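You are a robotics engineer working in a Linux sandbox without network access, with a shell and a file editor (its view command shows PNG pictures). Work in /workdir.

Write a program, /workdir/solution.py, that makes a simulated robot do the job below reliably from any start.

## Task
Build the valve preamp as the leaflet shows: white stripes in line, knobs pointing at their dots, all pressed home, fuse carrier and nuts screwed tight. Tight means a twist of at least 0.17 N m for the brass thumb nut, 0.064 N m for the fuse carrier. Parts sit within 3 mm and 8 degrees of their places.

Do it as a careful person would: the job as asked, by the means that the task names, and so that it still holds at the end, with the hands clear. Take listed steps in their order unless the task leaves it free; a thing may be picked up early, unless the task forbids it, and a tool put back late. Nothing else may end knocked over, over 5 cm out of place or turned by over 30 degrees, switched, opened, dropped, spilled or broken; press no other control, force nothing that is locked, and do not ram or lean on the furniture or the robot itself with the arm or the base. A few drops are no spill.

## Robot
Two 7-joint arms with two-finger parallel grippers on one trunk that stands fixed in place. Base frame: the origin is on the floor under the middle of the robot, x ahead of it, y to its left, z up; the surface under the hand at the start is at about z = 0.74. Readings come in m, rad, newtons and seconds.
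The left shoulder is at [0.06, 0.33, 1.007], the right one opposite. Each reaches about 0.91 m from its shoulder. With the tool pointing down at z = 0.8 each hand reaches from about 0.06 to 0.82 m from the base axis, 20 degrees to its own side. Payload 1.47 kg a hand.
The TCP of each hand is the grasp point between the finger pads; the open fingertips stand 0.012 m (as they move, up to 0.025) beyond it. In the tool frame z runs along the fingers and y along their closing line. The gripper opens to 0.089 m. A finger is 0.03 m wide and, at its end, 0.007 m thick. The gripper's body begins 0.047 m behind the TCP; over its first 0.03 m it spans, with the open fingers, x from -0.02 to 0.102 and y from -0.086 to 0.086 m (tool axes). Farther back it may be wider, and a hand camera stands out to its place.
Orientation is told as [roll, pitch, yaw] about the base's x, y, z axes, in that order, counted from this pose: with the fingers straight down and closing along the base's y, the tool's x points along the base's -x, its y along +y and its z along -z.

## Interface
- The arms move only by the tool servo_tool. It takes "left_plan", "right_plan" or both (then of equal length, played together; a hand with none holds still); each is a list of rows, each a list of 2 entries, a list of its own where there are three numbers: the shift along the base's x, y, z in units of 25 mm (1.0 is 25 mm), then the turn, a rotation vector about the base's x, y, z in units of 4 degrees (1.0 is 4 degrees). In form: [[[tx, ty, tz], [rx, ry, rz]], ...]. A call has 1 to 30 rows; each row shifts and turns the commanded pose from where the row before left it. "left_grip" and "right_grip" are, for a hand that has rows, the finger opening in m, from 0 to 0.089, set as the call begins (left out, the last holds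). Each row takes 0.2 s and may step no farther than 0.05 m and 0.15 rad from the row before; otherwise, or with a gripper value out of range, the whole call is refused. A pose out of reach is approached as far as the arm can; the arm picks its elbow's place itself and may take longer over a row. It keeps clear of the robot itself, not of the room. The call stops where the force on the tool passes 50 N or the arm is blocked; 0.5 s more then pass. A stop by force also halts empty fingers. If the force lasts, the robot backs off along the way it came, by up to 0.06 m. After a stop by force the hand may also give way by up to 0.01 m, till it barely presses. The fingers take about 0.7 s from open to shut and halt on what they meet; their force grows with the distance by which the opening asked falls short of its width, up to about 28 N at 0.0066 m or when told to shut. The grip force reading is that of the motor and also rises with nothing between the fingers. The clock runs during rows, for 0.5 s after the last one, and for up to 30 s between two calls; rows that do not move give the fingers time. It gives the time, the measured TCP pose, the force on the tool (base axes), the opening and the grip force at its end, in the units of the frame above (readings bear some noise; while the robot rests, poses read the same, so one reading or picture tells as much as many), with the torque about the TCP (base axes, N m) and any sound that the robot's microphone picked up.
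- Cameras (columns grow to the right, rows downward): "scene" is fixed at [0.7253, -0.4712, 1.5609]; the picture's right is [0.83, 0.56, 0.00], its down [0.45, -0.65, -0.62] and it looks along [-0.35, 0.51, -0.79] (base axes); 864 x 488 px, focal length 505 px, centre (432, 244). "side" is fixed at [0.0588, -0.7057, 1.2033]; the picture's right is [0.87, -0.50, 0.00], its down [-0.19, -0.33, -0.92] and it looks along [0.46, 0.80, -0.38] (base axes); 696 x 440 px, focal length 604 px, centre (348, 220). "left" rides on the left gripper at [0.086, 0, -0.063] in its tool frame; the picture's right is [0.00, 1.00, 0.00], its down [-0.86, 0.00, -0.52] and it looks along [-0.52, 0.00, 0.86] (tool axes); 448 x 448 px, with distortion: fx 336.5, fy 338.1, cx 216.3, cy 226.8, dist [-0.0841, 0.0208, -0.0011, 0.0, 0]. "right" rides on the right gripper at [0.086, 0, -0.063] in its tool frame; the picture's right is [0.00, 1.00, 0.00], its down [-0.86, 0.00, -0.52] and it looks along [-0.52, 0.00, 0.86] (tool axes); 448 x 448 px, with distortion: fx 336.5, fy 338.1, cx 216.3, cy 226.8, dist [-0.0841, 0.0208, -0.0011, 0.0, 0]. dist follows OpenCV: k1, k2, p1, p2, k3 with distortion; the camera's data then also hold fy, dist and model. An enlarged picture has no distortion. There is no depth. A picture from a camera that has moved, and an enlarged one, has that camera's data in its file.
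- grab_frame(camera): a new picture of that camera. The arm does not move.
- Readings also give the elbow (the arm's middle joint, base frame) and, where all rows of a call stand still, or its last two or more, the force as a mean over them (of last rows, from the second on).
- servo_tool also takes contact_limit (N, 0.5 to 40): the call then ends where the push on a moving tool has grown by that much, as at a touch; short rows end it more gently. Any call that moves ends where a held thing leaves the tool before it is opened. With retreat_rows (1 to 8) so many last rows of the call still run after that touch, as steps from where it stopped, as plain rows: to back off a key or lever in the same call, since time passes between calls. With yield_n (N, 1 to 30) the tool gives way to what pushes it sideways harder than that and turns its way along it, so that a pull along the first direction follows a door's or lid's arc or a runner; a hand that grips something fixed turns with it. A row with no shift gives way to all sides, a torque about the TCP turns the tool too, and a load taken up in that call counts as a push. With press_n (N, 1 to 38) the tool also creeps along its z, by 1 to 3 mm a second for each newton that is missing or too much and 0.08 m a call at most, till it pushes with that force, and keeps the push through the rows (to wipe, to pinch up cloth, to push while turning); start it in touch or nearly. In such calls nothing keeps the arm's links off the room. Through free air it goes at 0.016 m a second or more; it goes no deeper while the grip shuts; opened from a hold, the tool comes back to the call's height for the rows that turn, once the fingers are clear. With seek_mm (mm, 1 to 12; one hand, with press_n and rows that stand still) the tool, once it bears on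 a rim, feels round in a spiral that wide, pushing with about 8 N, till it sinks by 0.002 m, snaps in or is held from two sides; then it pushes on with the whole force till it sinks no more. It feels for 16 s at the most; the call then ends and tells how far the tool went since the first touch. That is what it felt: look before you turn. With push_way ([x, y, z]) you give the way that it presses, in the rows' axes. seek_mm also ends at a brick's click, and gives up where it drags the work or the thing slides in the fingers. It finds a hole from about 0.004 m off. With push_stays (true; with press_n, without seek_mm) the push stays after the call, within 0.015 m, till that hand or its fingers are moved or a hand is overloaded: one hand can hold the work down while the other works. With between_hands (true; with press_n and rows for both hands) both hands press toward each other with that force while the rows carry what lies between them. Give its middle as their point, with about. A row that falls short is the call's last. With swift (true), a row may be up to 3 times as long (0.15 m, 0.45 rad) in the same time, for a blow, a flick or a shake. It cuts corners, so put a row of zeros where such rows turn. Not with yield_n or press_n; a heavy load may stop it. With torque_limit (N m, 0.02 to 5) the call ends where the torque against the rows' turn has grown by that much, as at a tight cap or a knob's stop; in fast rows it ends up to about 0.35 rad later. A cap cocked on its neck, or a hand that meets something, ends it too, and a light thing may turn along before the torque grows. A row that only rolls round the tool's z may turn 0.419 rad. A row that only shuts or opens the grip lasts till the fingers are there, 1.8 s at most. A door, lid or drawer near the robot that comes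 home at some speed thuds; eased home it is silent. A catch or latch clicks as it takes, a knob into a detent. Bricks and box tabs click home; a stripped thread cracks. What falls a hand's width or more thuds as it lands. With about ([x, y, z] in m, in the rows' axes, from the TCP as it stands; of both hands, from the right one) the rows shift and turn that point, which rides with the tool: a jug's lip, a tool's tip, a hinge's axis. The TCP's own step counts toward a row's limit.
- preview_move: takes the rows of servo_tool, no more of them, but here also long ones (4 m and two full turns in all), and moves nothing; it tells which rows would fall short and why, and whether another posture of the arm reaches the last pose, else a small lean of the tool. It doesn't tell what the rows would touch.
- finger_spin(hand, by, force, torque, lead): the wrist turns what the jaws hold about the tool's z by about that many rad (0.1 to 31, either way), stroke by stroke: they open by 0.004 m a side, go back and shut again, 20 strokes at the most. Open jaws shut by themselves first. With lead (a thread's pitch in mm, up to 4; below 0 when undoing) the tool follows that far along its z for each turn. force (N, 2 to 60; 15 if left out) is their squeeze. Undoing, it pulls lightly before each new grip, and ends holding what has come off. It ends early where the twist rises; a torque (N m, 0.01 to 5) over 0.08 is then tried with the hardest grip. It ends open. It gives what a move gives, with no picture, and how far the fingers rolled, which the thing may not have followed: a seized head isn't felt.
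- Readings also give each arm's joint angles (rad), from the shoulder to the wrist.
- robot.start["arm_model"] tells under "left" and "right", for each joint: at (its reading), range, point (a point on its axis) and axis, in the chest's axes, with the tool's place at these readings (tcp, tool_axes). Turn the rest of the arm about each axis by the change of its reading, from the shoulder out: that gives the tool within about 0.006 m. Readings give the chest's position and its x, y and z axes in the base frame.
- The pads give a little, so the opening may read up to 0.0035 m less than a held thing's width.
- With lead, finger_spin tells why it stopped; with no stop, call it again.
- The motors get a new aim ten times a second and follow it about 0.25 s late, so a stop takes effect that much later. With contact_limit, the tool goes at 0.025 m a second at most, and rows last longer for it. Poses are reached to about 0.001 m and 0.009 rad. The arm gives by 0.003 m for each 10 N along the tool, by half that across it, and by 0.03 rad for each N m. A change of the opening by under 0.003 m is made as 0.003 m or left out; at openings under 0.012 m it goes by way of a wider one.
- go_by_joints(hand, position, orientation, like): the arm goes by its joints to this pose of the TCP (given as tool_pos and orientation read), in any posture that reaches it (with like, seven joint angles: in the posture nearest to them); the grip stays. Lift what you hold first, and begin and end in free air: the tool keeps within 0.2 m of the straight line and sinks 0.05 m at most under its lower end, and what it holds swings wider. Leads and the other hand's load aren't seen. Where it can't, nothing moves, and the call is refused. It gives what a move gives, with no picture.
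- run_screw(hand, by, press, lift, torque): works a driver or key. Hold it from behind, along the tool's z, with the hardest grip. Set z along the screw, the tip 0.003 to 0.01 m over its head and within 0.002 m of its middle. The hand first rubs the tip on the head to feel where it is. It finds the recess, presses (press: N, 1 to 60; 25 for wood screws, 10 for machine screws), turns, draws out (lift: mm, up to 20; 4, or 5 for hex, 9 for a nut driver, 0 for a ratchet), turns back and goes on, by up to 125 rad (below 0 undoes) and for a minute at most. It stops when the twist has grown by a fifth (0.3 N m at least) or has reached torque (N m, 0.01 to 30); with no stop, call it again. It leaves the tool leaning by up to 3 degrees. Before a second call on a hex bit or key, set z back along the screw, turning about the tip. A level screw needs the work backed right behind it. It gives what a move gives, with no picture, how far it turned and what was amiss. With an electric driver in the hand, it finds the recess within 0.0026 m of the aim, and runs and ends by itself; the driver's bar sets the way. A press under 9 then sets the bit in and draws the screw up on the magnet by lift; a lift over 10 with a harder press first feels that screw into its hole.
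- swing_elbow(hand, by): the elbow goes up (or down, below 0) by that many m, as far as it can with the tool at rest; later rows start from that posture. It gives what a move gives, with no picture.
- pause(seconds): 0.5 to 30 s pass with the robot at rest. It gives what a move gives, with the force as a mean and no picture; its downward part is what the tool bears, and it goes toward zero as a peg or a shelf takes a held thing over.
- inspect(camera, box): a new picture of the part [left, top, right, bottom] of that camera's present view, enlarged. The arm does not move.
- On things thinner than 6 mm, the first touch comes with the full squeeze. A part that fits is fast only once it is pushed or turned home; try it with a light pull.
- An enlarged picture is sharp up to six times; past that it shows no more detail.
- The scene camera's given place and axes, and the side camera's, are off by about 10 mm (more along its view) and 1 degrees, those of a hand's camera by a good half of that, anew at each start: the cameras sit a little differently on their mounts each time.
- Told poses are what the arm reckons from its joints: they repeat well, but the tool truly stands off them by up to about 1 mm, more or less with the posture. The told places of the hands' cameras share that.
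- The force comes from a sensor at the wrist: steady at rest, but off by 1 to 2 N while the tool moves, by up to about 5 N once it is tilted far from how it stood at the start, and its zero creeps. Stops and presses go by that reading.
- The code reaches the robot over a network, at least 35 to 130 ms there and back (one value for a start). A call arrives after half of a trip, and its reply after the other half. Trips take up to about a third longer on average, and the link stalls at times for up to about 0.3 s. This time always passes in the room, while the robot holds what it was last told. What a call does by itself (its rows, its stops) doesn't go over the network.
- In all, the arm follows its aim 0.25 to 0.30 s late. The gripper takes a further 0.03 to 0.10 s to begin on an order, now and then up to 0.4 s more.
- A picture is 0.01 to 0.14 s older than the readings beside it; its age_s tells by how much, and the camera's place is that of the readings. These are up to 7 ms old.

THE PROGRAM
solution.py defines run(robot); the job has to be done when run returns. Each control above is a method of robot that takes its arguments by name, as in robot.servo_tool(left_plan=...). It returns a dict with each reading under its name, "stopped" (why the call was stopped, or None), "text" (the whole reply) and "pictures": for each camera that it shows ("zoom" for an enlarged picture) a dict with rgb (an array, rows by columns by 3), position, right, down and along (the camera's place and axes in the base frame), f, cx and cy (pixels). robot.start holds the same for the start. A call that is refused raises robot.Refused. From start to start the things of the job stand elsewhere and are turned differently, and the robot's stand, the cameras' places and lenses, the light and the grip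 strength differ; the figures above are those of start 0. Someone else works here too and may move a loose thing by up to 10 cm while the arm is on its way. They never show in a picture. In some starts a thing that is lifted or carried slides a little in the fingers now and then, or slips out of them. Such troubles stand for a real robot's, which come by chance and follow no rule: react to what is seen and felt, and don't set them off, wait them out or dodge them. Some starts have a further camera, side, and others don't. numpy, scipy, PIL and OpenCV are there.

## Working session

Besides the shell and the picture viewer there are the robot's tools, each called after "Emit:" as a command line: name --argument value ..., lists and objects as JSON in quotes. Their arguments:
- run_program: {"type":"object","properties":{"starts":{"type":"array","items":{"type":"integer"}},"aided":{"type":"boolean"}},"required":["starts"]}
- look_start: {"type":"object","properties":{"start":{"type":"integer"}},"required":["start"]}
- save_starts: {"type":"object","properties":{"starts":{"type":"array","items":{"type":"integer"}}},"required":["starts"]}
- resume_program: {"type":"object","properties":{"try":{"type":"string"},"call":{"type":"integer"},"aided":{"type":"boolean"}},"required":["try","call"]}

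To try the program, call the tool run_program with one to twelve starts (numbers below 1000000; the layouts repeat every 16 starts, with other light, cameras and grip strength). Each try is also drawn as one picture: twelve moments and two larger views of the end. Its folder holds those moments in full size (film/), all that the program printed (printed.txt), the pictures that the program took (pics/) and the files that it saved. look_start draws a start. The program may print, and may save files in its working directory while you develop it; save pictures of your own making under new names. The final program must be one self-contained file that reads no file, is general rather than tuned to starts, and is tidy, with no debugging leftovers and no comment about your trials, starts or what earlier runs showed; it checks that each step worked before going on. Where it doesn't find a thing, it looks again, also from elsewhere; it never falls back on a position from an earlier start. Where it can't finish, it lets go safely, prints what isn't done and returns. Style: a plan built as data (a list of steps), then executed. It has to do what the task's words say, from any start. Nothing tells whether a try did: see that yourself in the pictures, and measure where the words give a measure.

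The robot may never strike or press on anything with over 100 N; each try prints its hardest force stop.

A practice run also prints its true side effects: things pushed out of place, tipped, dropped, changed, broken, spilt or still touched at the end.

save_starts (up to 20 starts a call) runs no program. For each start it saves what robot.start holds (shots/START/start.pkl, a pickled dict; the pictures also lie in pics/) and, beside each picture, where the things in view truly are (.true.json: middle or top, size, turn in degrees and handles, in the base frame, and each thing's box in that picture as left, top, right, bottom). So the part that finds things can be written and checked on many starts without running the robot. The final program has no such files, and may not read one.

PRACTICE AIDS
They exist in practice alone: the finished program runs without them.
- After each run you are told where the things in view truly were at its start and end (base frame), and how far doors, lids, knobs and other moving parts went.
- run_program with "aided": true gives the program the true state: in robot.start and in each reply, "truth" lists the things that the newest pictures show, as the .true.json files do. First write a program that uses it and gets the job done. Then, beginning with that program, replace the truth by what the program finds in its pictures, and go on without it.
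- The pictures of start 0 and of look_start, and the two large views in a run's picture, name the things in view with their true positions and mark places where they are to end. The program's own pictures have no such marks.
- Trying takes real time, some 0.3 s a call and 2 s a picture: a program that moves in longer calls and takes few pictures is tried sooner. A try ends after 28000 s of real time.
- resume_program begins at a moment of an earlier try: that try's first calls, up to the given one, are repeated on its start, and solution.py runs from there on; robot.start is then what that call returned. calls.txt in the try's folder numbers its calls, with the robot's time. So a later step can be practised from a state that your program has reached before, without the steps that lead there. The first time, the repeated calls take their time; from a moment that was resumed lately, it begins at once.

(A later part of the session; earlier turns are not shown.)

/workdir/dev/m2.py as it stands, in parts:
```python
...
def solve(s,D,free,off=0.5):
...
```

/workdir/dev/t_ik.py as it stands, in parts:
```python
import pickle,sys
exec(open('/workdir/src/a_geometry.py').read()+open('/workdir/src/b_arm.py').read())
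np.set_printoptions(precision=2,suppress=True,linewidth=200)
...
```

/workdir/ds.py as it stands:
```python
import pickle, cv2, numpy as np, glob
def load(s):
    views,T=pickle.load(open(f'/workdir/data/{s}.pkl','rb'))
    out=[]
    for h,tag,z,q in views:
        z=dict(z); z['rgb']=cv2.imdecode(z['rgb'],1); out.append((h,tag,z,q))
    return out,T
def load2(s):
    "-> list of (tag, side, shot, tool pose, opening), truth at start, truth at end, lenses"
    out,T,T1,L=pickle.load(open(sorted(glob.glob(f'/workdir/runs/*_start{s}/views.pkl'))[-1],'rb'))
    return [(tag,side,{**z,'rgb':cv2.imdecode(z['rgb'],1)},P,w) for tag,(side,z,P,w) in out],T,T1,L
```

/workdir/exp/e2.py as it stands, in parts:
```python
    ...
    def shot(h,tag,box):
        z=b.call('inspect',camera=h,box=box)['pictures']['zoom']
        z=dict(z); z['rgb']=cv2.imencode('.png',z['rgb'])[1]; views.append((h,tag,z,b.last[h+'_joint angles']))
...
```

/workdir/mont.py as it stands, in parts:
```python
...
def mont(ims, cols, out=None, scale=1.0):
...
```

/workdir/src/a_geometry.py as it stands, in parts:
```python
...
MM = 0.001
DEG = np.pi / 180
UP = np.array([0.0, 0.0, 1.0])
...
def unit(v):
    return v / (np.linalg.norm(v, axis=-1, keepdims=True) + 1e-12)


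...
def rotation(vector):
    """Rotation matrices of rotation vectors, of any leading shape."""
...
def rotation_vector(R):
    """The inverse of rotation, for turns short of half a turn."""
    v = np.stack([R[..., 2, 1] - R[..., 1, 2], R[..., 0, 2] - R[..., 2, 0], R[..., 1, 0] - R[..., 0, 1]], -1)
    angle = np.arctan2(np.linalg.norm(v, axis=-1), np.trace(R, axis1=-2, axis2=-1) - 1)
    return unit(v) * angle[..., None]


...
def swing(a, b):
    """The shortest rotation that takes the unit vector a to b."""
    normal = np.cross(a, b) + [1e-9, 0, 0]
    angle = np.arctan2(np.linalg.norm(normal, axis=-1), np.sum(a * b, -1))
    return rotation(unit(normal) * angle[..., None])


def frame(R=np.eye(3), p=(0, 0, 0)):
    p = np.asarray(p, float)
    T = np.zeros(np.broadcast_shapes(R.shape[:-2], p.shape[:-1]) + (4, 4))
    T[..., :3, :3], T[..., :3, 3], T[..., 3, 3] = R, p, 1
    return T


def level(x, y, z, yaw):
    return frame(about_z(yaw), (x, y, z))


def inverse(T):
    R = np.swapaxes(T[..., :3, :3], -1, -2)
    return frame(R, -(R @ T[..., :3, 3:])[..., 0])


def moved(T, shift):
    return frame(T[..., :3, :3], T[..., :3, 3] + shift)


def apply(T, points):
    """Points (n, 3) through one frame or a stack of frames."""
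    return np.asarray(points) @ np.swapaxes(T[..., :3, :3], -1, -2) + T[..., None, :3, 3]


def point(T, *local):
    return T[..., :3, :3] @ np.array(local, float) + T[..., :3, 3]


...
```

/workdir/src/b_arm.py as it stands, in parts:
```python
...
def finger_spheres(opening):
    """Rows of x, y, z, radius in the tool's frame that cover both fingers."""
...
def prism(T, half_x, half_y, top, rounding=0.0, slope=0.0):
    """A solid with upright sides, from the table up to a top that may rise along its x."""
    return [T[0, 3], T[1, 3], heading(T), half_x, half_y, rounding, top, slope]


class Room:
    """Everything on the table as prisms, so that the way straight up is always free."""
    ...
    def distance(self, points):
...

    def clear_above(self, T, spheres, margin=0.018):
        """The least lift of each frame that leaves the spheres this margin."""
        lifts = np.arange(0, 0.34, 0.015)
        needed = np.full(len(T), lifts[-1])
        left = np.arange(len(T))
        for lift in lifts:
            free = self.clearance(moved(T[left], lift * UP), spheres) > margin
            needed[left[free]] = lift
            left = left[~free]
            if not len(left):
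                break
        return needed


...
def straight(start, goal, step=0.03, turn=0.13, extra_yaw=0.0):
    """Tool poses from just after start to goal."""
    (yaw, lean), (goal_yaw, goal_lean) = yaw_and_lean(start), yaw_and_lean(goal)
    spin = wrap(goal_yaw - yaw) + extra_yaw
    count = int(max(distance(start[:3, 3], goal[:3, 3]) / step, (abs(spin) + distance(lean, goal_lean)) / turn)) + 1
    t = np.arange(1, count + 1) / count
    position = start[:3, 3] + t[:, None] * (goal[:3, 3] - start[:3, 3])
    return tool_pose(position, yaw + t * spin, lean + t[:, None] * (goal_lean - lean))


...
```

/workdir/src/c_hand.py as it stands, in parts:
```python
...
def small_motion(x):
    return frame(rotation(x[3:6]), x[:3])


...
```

View /workdir/v/a.png

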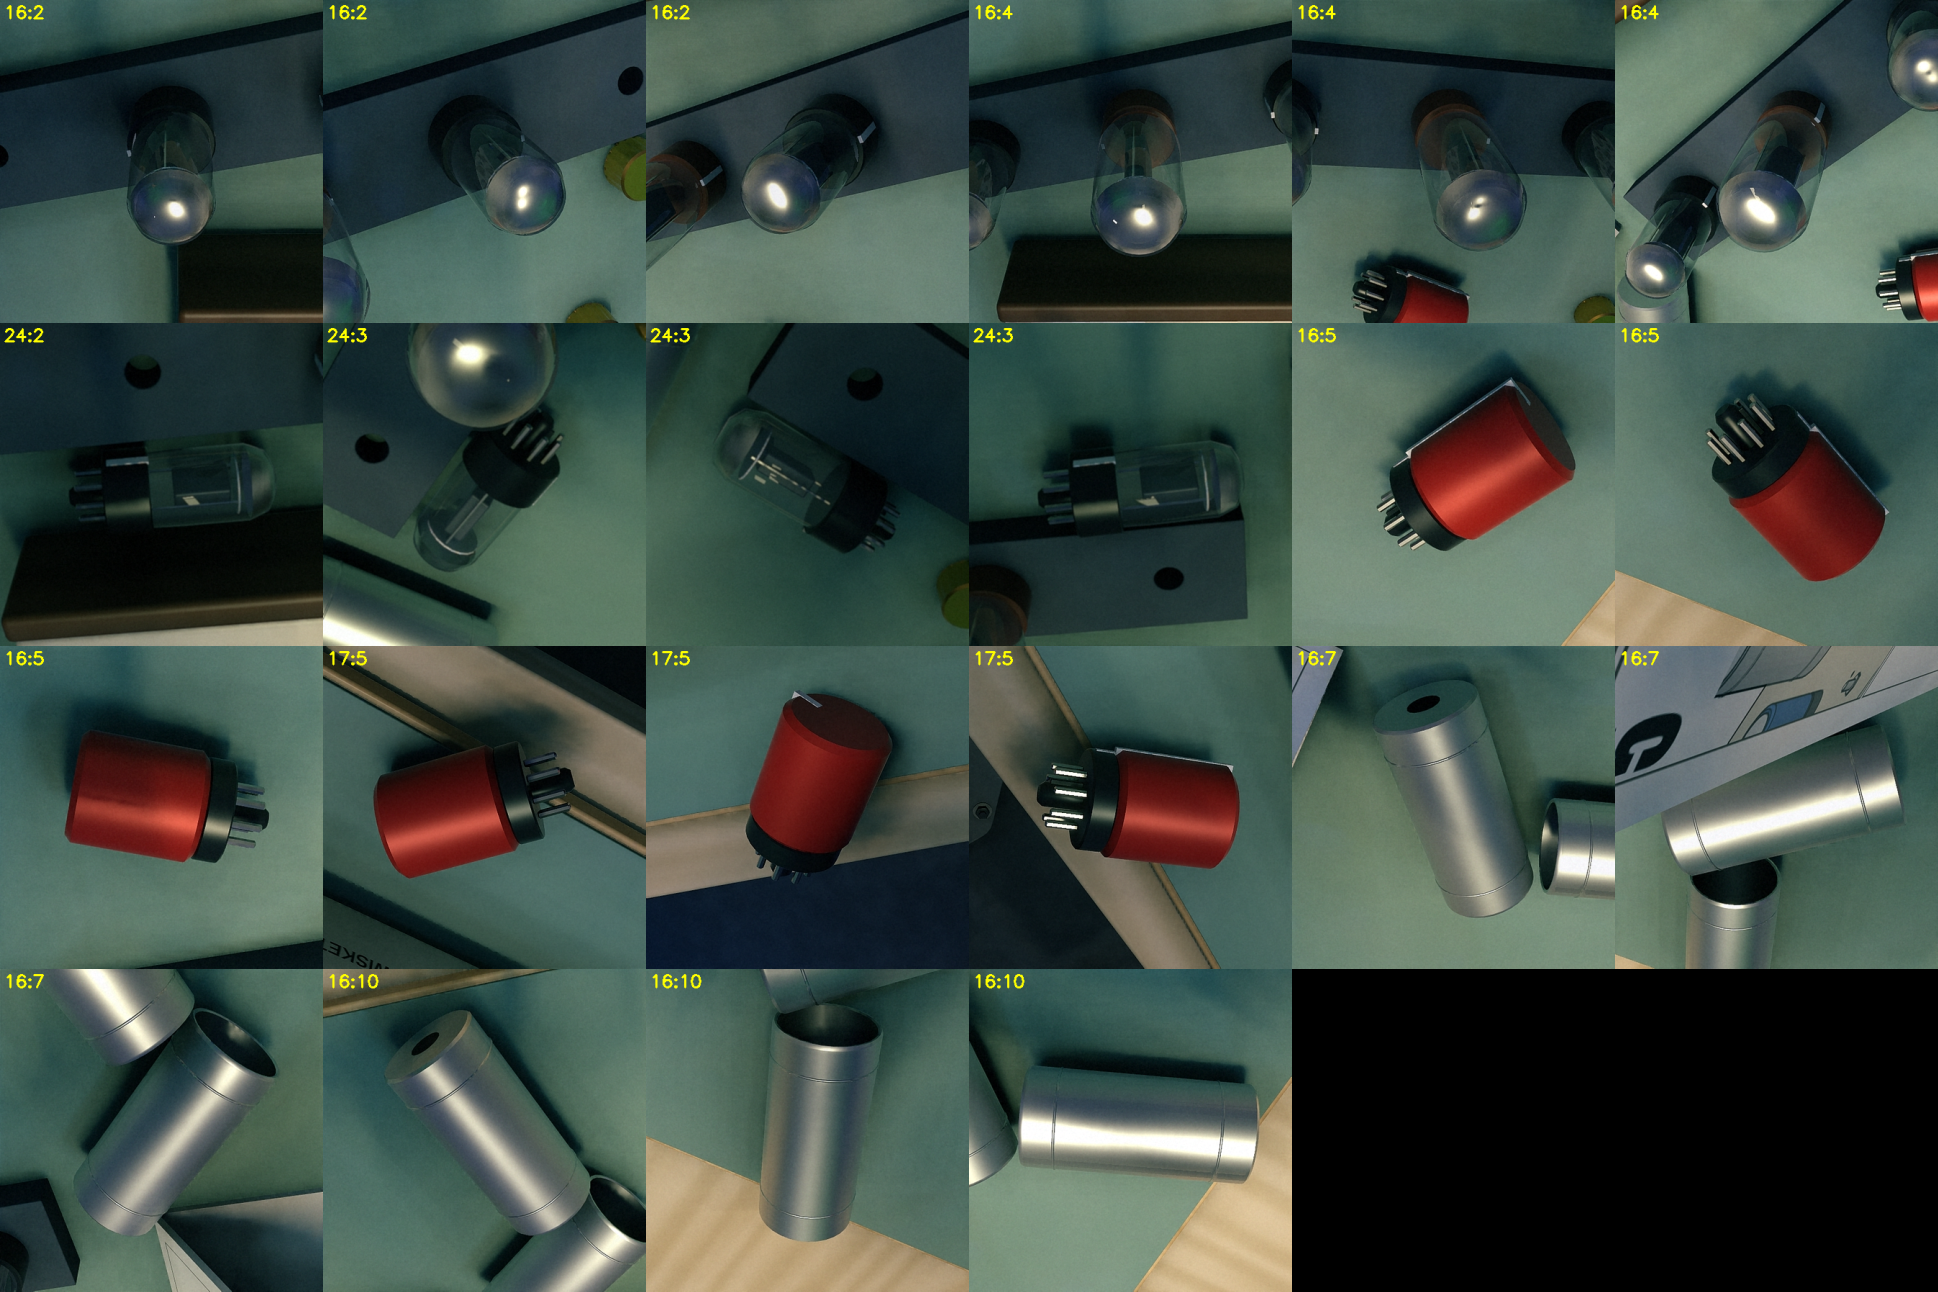

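View /workdir/v/b.png

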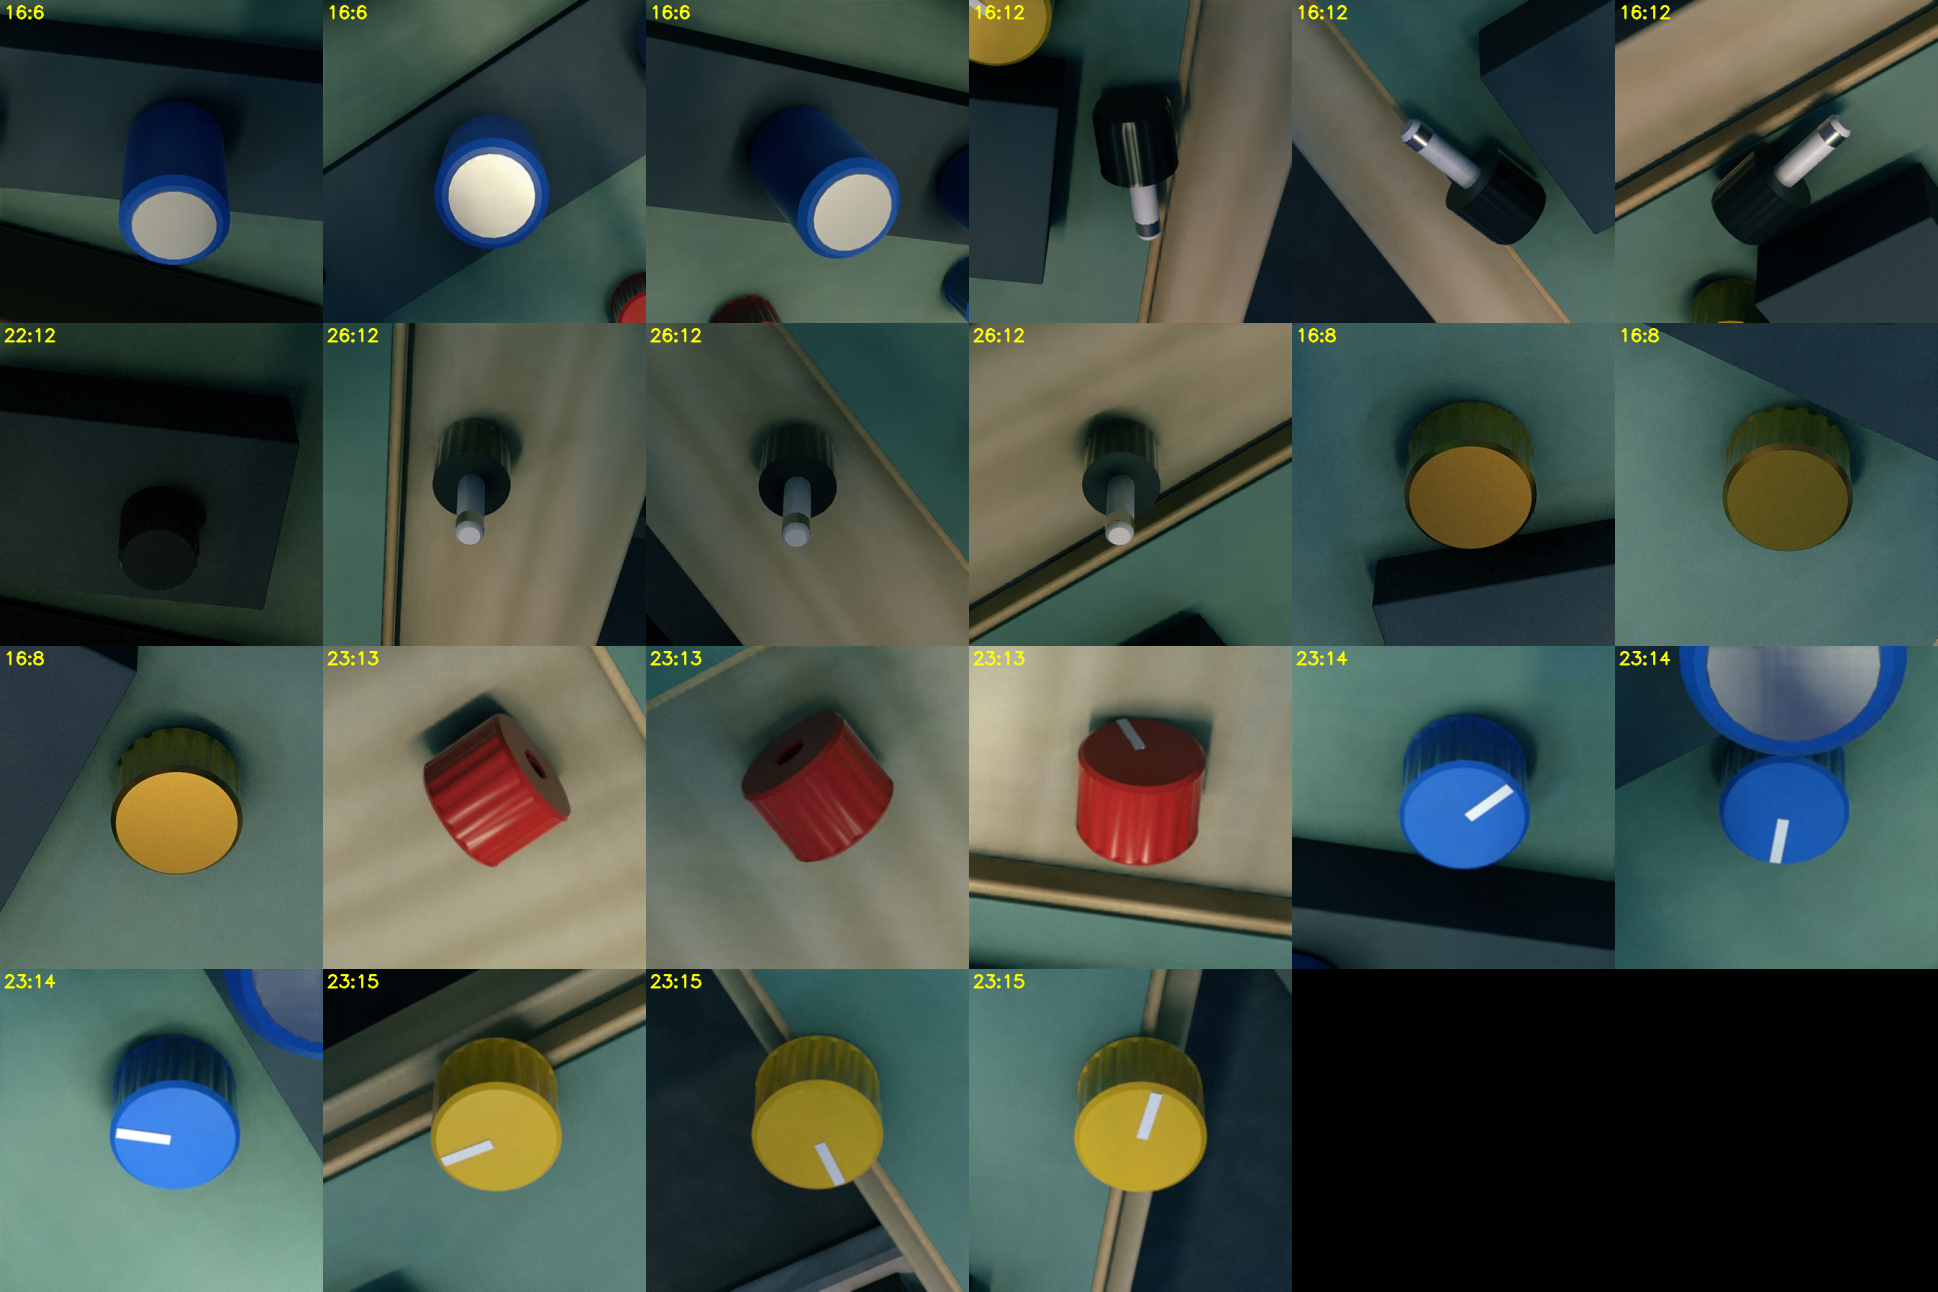

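```bash
cd /workdir; cat > src/d_sight.py <<'E'


# ---------------------------------------------------------------- pictures, and fitting outlines to them

class View:
    """A picture from a hand's camera, and where it was taken from."""

    def __init__(self, shot, hand):
        self.hand = hand
        self.told = frame(np.array([shot['right'], shot['down'], shot['along']]).T, shot['position'])
        self.told_focal, self.centre = shot['f'], np.array([shot['cx'], shot['cy']]) - 0.5
        self.image = cv2.GaussianBlur(np.sqrt(shot['rgb'].astype(np.float32) / 255 + 0.01), (0, 0), 0.8)
        self.grain = float(np.median(distance(self.image[::4, 2::4], self.image[::4, ::4])))
        self.clear = np.zeros(self.image.shape[:2], np.uint8)
        self.clear[3:-3, 3:-3] = 1
        for finger in np.split(finger_spheres(hand.opening), 2):
            swollen = finger[:, None, :3] + (finger[:, None, 3:] + 1.2 * MM) * np.r_[np.eye(3), -np.eye(3)]
            for piece in (swollen[:15], swollen[15:24], swollen[22:]):
                corners = self.project(apply(hand.pose, piece.reshape(-1, 3)))
                cv2.fillConvexPoly(self.clear, cv2.convexHull(np.clip(corners, -9999, 9999).astype(np.int32)), 0)

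    @property
    def pose(self):
        return self.told @ small_motion(self.hand.mount_error)

    @property
    def eye(self):
        return self.pose[:3, 3]

    @property
    def focal(self):
        return self.told_focal * (1 + self.hand.mount_error[6])

    def project(self, points):
        pose = self.pose
        local = (points - pose[:3, 3]) @ pose[:3, :3]
        return local[..., :2] / np.maximum(local[..., 2:], MM) * self.focal + self.centre

    def sample(self, pixels, picture=None):
        picture = self.image if picture is None else picture
        flat = pixels.reshape(len(pixels), -1, 2).astype(np.float32)
        values = cv2.remap(picture, flat, None, cv2.INTER_LINEAR, borderMode=cv2.BORDER_REPLICATE)
        return values.reshape(pixels.shape[:-1] + picture.shape[2:])

    def shows(self, points, room):
        """Which of the points are in the picture, behind neither a finger nor a thing of the room."""
        shown = self.sample(self.project(points), self.clear) > 0
        if room is not None and shown.any():
            shown[shown] = room.in_sight(points[shown], self.eye)
        return shown

    def trace(self, shape, T, room):
        """The seen points of a shape's outline, their pixels, and the directions across it there."""
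        points, tangents, seen = shape.outline(point(inverse(T), *self.eye))
        points, tangents = apply(T, points), tangents @ T[:3, :3].T
        seen = seen & self.shows(points, room)
        pixels = self.project(points[seen])
        ahead = unit(self.project(points[seen] + 0.1 * MM * tangents[seen]) - pixels)
        return points[seen], pixels, ahead[:, ::-1] * [-1, 1]


def edge_cues(view, shape, T, room, spread):
    """Edge strengths along short lines across the outline, and how fast each line's middle moves
    with the shape's pose and with the camera's mount, in units of the spread."""
    points, pixels, across = view.trace(shape, T, room)
    if not len(points):
        return np.zeros((0, len(OFFSETS))), np.zeros((0, 6)), np.zeros((0, 7))
    local = apply(inverse(view.pose), points)
    width = np.maximum(spread * view.focal / local[:, 2:], 0.9)
    line = pixels[:, None] + (width * OFFSETS)[..., None] * across[:, None]
    half_step = (np.maximum(width / 3, 0.7) * across)[:, None]
    strength = distance(view.sample(line + half_step), view.sample(line - half_step)) * view.sample(line, view.clear)
    strength = (strength / (strength.max(1, keepdims=True) + 0.015 + 2 * view.grain)) ** 3
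    outward = np.sum(across * (pixels - view.centre), 1, keepdims=True)
    slope = np.c_[across * view.focal, -outward] / local[:, 2:] / width
    in_room = slope @ view.pose[:3, :3].T
    by_pose = np.c_[in_room, np.cross(points - point(T, *shape.middle), in_room)]
    return strength, by_pose, np.c_[-slope, -np.cross(local, slope), outward / width]


OFFSETS = np.linspace(-3, 3, 19)
MOUNT_DOUBT = np.r_[[6 * MM] * 3, [0.01] * 3, 0.006]


def fit(shape, T, views, doubt, spreads, room=None, calibrate=()):
    """The pose near T at which the shape's outline lies on the pictures' edges.

    doubt tells how far T may be off (x, y, z and turns about them, or a 6 x 6 matrix of such
    motions); the edges are sought within ever smaller spreads, given in mm. The mounts of the
    cameras on the hands in calibrate are corrected along with it.
    """
    motions = np.diag(doubt) if np.ndim(doubt) == 1 else doubt
    state = np.concatenate([np.zeros(6)] + [hand.mount_error / MOUNT_DOUBT for hand in calibrate])
    for spread in spreads:
        strengths, rates = [], []
        for view in views:
            strength, by_pose, by_mount = edge_cues(view, shape, T, room, spread * MM)
            strengths.append(strength)
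            rates.append(np.hstack([by_pose @ motions] + [by_mount * MOUNT_DOUBT * (hand is view.hand)
                                                          for hand in calibrate]))
        strength, rate, step = np.vstack(strengths), np.vstack(rates), np.zeros(len(state))
        for _ in range(6):
            weight = strength * np.exp(-0.5 * (OFFSETS - (rate @ step)[:, None]) ** 2)
            total = weight.sum(1) + 1e-9
            weighted = rate.T * total / (total + 0.25) / 4
            step = np.linalg.solve(weighted @ rate + np.eye(len(state)), weighted @ (weight @ OFFSETS / total) - state)
        state += step
        motion, middle = motions @ step[:6], point(T, *shape.middle)
        T = frame(rotation(motion[3:]), middle + motion[:3]) @ moved(T, -middle)
        for hand, error in zip(calibrate, state[6:].reshape(-1, 7)):
            hand.mount_error = error * MOUNT_DOUBT
    return T
E
python3 - <<'E'
import re
p='/workdir/src/b_arm.py'; s=open(p).read()
s=s.replace('''    def clear_above(self''','''    def in_sight(self, points, eye):
        """Which of the points can be seen from the eye."""
        steps = np.r_[0.003, 0.006, np.arange(0.01, 0.2, 0.008)][:, None, None]
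        return self.distance(points + steps * unit(eye - points)).min(0) > 0

    def clear_above(self''')
open(p,'w').write(s)
E
cat > src/e_shapes.py <<'E'


# ---------------------------------------------------------------- shapes (measures in mm)

def ring(x, y, z, radius, count):
    """Points and tangents of a level circle."""
    angle = (np.arange(count) + 0.5) * 2 * np.pi / count
    outward = np.c_[np.cos(angle), np.sin(angle), 0 * angle]
    return np.c_[np.array([x, y, z]) + radius * outward, np.cross(UP, outward)]


def line(a, b, count):
    return np.c_[np.linspace(a, b, 2 * count + 1)[1::2], np.tile(unit(np.subtract(b, a)), (count, 1))]


def rectangle(x0, x1, y0, y1, z, spacing):
    corners = np.array([[x0, y0, z], [x1, y0, z], [x1, y1, z], [x0, y1, z], [x0, y0, z]], float)
    return np.vstack([line(a, b, int(distance(a, b) / spacing) + 2) for a, b in zip(corners, corners[1:])])


class Flat:
    """A thing known by lines on its upper side."""

    def __init__(self, *lines):
        lines = np.vstack(lines)
        self.points, self.tangents = lines[:, :3] * MM, lines[:, 3:]
        self.middle = np.zeros(3)

    def outline(self, eye):
        leading = np.shape(eye)[:-1] + self.points.shape
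        return np.broadcast_to(self.points, leading), np.broadcast_to(self.tangents, leading), np.ones(leading[:-1], bool)


class Turned:
    """A part made of drums (low, high, radius, colour) along its z, from its foot up.

    rings are further circles (z, radius) on it, and dome is a bulb (z, radius, height) on its top.
    """

    def __init__(self, drums, rings=(), dome=None):
        self.drums = np.array([drum[:3] for drum in drums]) * MM
        self.colours = [drum[3] for drum in drums]
        self.dome = None if dome is None else np.array(dome) * MM
        self.length = self.drums[-1, 1] if dome is None else self.dome[0] + self.dome[2]
        self.radius = self.drums[:, 2].max()
        self.middle = UP * self.length / 2
        self.rims = Flat(*[ring(0, 0, z, radius, int(6 + radius)) for z, radius in rings])
        self.flanks = np.array([(z, radius) for low, high, radius in self.drums
                                for z in np.linspace(low, high, 2 * int((high - low) / 0.005) + 1)[1::2]])

    def hides(self, points, eye, drums):
        """Which points are behind one of the drums."""
        ray = eye[..., None, :] - points
        nearest = -np.sum(points[..., :2] * ray[..., :2], -1) / (np.sum(ray[..., :2] ** 2, -1) + 1e-12)
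        hidden = np.zeros(points.shape[:-1], bool)
        for low, high, radius in drums:
            a, b = ((z - points[..., 2]) / (ray[..., 2] + 1e-12) for z in (low + 0.1 * MM, high - 0.1 * MM))
            leave = np.maximum(a, b)
            t = np.clip(nearest, np.maximum(np.minimum(a, b), 0), leave)[..., None]
            hidden |= (leave > 0) & (distance(points[..., :2], -t * ray[..., :2]) < radius - 0.15 * MM)
        return hidden

    def outline(self, eye):
        """Points and tangents of the edges, and which of them show, for eyes in the part's frame."""
        points, tangents, _ = ([piece] for piece in self.rims.outline(eye))
        z, radius = self.flanks.T
        bearing = np.arctan2(eye[..., 1:2], eye[..., :1])
        spread = np.arccos(np.minimum(radius / (np.hypot(eye[..., :1], eye[..., 1:2]) + 1e-9), 1))
        for angle in (bearing - spread, bearing + spread):
            points.append(np.stack([radius * np.cos(angle), radius * np.sin(angle), z + 0 * angle], -1))
            tangents.append(np.broadcast_to(UP, points[-1].shape))
        if self.dome is not None:
            centre, scale = self.dome[0] * UP, self.dome[[1, 1, 2]]
            circle, turn = ring(0, 0, 0, 1, 24), np.swapaxes(swing(UP, unit((eye - centre) / scale)), -1, -2)
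            points.append(circle[:, :3] @ turn * scale + centre)
            tangents.append(unit(circle[:, 3:] @ turn * scale))
        points, tangents = np.concatenate(points, -2), np.concatenate(tangents, -2)
        solid = self.drums[[colour != 'glass' for colour in self.colours]]
        return points, tangents, ~self.hides(points, eye, solid)
E
cat > dev/lab.py <<'E'
"dev harness: loads src modules in one namespace and builds Views from the datasets"
import sys,glob,os,pickle,time; sys.path[:0]=['/workdir','/workdir/dev']
import ds; from mont import mont
TABLE=0.74; MAT=0.752
for f in sorted(glob.glob('/workdir/src/*.py')): exec(compile(open(f).read(),f,'exec'),globals())
np.set_printoptions(precision=2,suppress=True,linewidth=220)
class FakeHand:
    def __init__(s,side): s.side=side; s.mount_error=np.zeros(7)
def dataset(s,cal=True,tags=None):
    V,T,T1,L=ds.load2(s); H={k:FakeHand(k) for k in('left','right')}; out={}; C=None
    if cal and os.path.exists(f'/workdir/data/cal{s}.pkl'):
        C,H['left'].mount_error,H['right'].mount_error=pickle.load(open(f'/workdir/data/cal{s}.pkl','rb'))
    for tag,side,z,P,w in V:
        if tags is not None and tag not in tags: continue
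        h=H[side]; h.pose=P; h.opening=w; v=View(z,h); v.rgb=z['rgb']; out.setdefault(tag,[]).append(v)
    return out,T,H,C,T1
def draw(v,shape,T,room=None,im=None,col=(0,255,255),r=1):
    im=(np.clip(v.image**2*1.0,0,1)**.75*255).astype(np.uint8)[...,::-1].copy() if im is None else im
    for u in v.trace(shape,T,room)[1]: cv2.circle(im,tuple(np.round(u*16).astype(int)),r*10,col,-1,cv2.LINE_AA,4)
    return im
def plane(v,T,xr,yr,res):
    X,Y=np.meshgrid(np.arange(xr[0],xr[1],res),np.arange(yr[1],yr[0],-res)); uv=v.project(apply(T,np.stack([X,Y,0*X],-1).reshape(-1,3)).reshape(X.shape+(3,))).astype(np.float32)
    return cv2.remap(v.rgb,uv,None,cv2.INTER_CUBIC)[...,::-1].copy()
STARTS=[s for s in range(16,32) if glob.glob(f'/workdir/runs/*_start{s}/views.pkl')]
E
cat > dev/cal.py <<'E'
from lab import *
SOCK=[(-70,58),(0,58),(70,58),(-90,0)]
coarse=[ring(x,y,64,16.3,20) for x,y in SOCK]+[ring(x,0,62,14.7,20) for x in(-25,40)]+[ring(100,0,74,8.8,12),rectangle(54.6,123.3,-78.3,-42,52,8)]+[line((-120,y,50),(120,y,50),12) for y in(-94.3,94.3)]
fine=[ring(x+p[0],y+p[1],64,1.4,5) for x,y in SOCK for p in ring(0,0,0,8.75,8)]+[ring(x,0,62,4.6,10) for x in(-25,40)]+[ring(100,0,74,4,10)]+[ring(x,-39,50,1.4,6) for x in(-100,-45,10)]
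for s in STARTS:
    V,T,H,_,_=dataset(s,False,('first','survey','cal')); ch=T[0]; C0=level(*ch['centre'][:2],.752,ch['yaw']*DEG)
    vs=V['first']+V['survey']+V['cal']; t=time.time()
    room=Room([prism(moved(C0,point(C0,x,.058,0)-C0[:3,3]),0,0,.9,.006) for x in(-.12,.12)])
    d=[.01,.01,.002,.001,.001,.03]
    C=fit(Flat(*coarse),C0,vs,d,[8,6,5,4,3,2,1.5,1],room,list(H.values()))
    C=fit(Flat(*coarse,*fine),C,vs,d,[1,.7,.5,.4],room,list(H.values()))
    print(s,(C[:3,3]-C0[:3,3])*1e3,rotation_vector(C[:3,:3]@C0[:3,:3].T)/DEG,*[h.mount_error*1e3 for h in H.values()],'%.1fs'%(time.time()-t), '%.3f'%np.median([v.grain for v in vs]))
    pickle.dump((C,H['left'].mount_error,H['right'].mount_error),open(f'/workdir/data/cal{s}.pkl','wb'))
ims=[]
for v in V['cal'][:4]+V['survey'][:4]:
    im=draw(v,Flat(*coarse,*fine),C,room); im[v.clear==0,2]=120; ims.append(im)
mont(ims,4,'/workdir/v/a.png')
E
cd dev; python3 cal.py
```

```text
16 [-1.73 -0.04 -0.21] [-0.07  0.04 -0.35] [ -1.08   2.04   7.81  -0.15  -6.8  -14.21   0.86] [  0.47  -1.41   0.48   4.38 -12.93  -0.28   0.71] 0.8s 0.006
17 [ 0.72  0.66 -0.26] [-0.01  0.04  0.26] [ 0.07  2.49  0.25  3.65  1.34  3.16 -3.43] [-1.92 -1.41 -4.25  2.57 -3.73  9.08 -2.14] 0.8s 0.007
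18 [-0.52 -0.79 -1.13] [-0.03  0.1  -0.24] [-1.08 -0.81  1.13 -7.27  1.44  6.84 -2.69] [-1.84 -0.28  1.71  5.4   2.26  7.22  1.35] 0.5s 0.008
19 [-1.16 -0.65 -0.28] [ 0.01  0.08 -0.29] [-3.42  3.05  5.82 -9.16 -8.34 -1.16  2.83] [-1.5   1.46  1.   -0.53 -4.32  0.05 -3.5 ] 0.8s 0.006
20 [ 0.06 -0.92  0.35] [-0.03  0.01 -0.43] [-7.48  3.91  9.76  2.42 -4.07 -2.57 -0.27] [  1.45  -2.91  -5.29   5.5   -6.29 -10.95   4.47] 0.8s 0.007
21 [-0.56  0.98 -0.08] [0.08 0.06 0.63] [ 1.76  1.6   1.8   0.46  9.5  -6.48 -0.27] [ 0.93  1.8   1.7  -3.07 -8.71 -1.46 -0.41] 0.8s 0.006
22 [-0.1   0.15  0.64] [ 0.03  0.09 -0.1 ] [-1.58  4.83 -4.92  0.99 -1.28 -1.08  1.64] [ 1.68 -3.27 -4.85 13.11 -5.48 -8.99 10.32] 0.9s 0.011
23 [-0.46 -0.89  0.33] [0.02 0.11 0.51] [ 6.83  3.55 -8.58  1.32 -0.75 -6.37  2.8 ] [-2.08  1.79  5.81 -9.94  0.56 -5.13  1.4 ] 0.8s 0.006
24 [ 0.07 -1.41 -1.42] [-0.06  0.06 -0.71] [ 1.06 -0.34  2.43  3.8  -9.61  6.7  -8.74] [ 1.41  4.75  7.   -5.19 -4.12 -2.85  2.54] 0.9s 0.008
25 [-0.25 -0.31 -0.56] [ 0.03  0.14 -0.52] [ 5.    0.37 -8.17  7.8  -4.18 -0.96 -5.36] [ -0.67  -0.07 -12.15  -3.13   9.97  -1.89   3.24] 1.0s 0.006
26 [-0.    0.93  0.06] [ 0.01  0.08 -0.08] [ 8.98  1.64 -9.94 -8.38  4.17  4.05 11.67] [  3.25  -0.58   1.91   3.37  -2.54 -12.45  -1.26] 0.8s 0.006
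27 [-0.48  0.19 -3.42] [0.03 0.08 0.62] [  3.42   0.    -7.66  -1.87  -3.7  -17.04   1.06] [ -2.45  -2.77   8.26 -17.    15.38  -2.88   4.28] 0.9s 0.007
28 [ 1.09  0.5  -2.24] [0.04 0.07 0.3 ] [-7.84 -7.02  4.24  2.05 -1.49 12.84 -6.65] [  1.04  -1.96   5.09 -18.96   5.08   6.11   2.94] 0.8s 0.007
```

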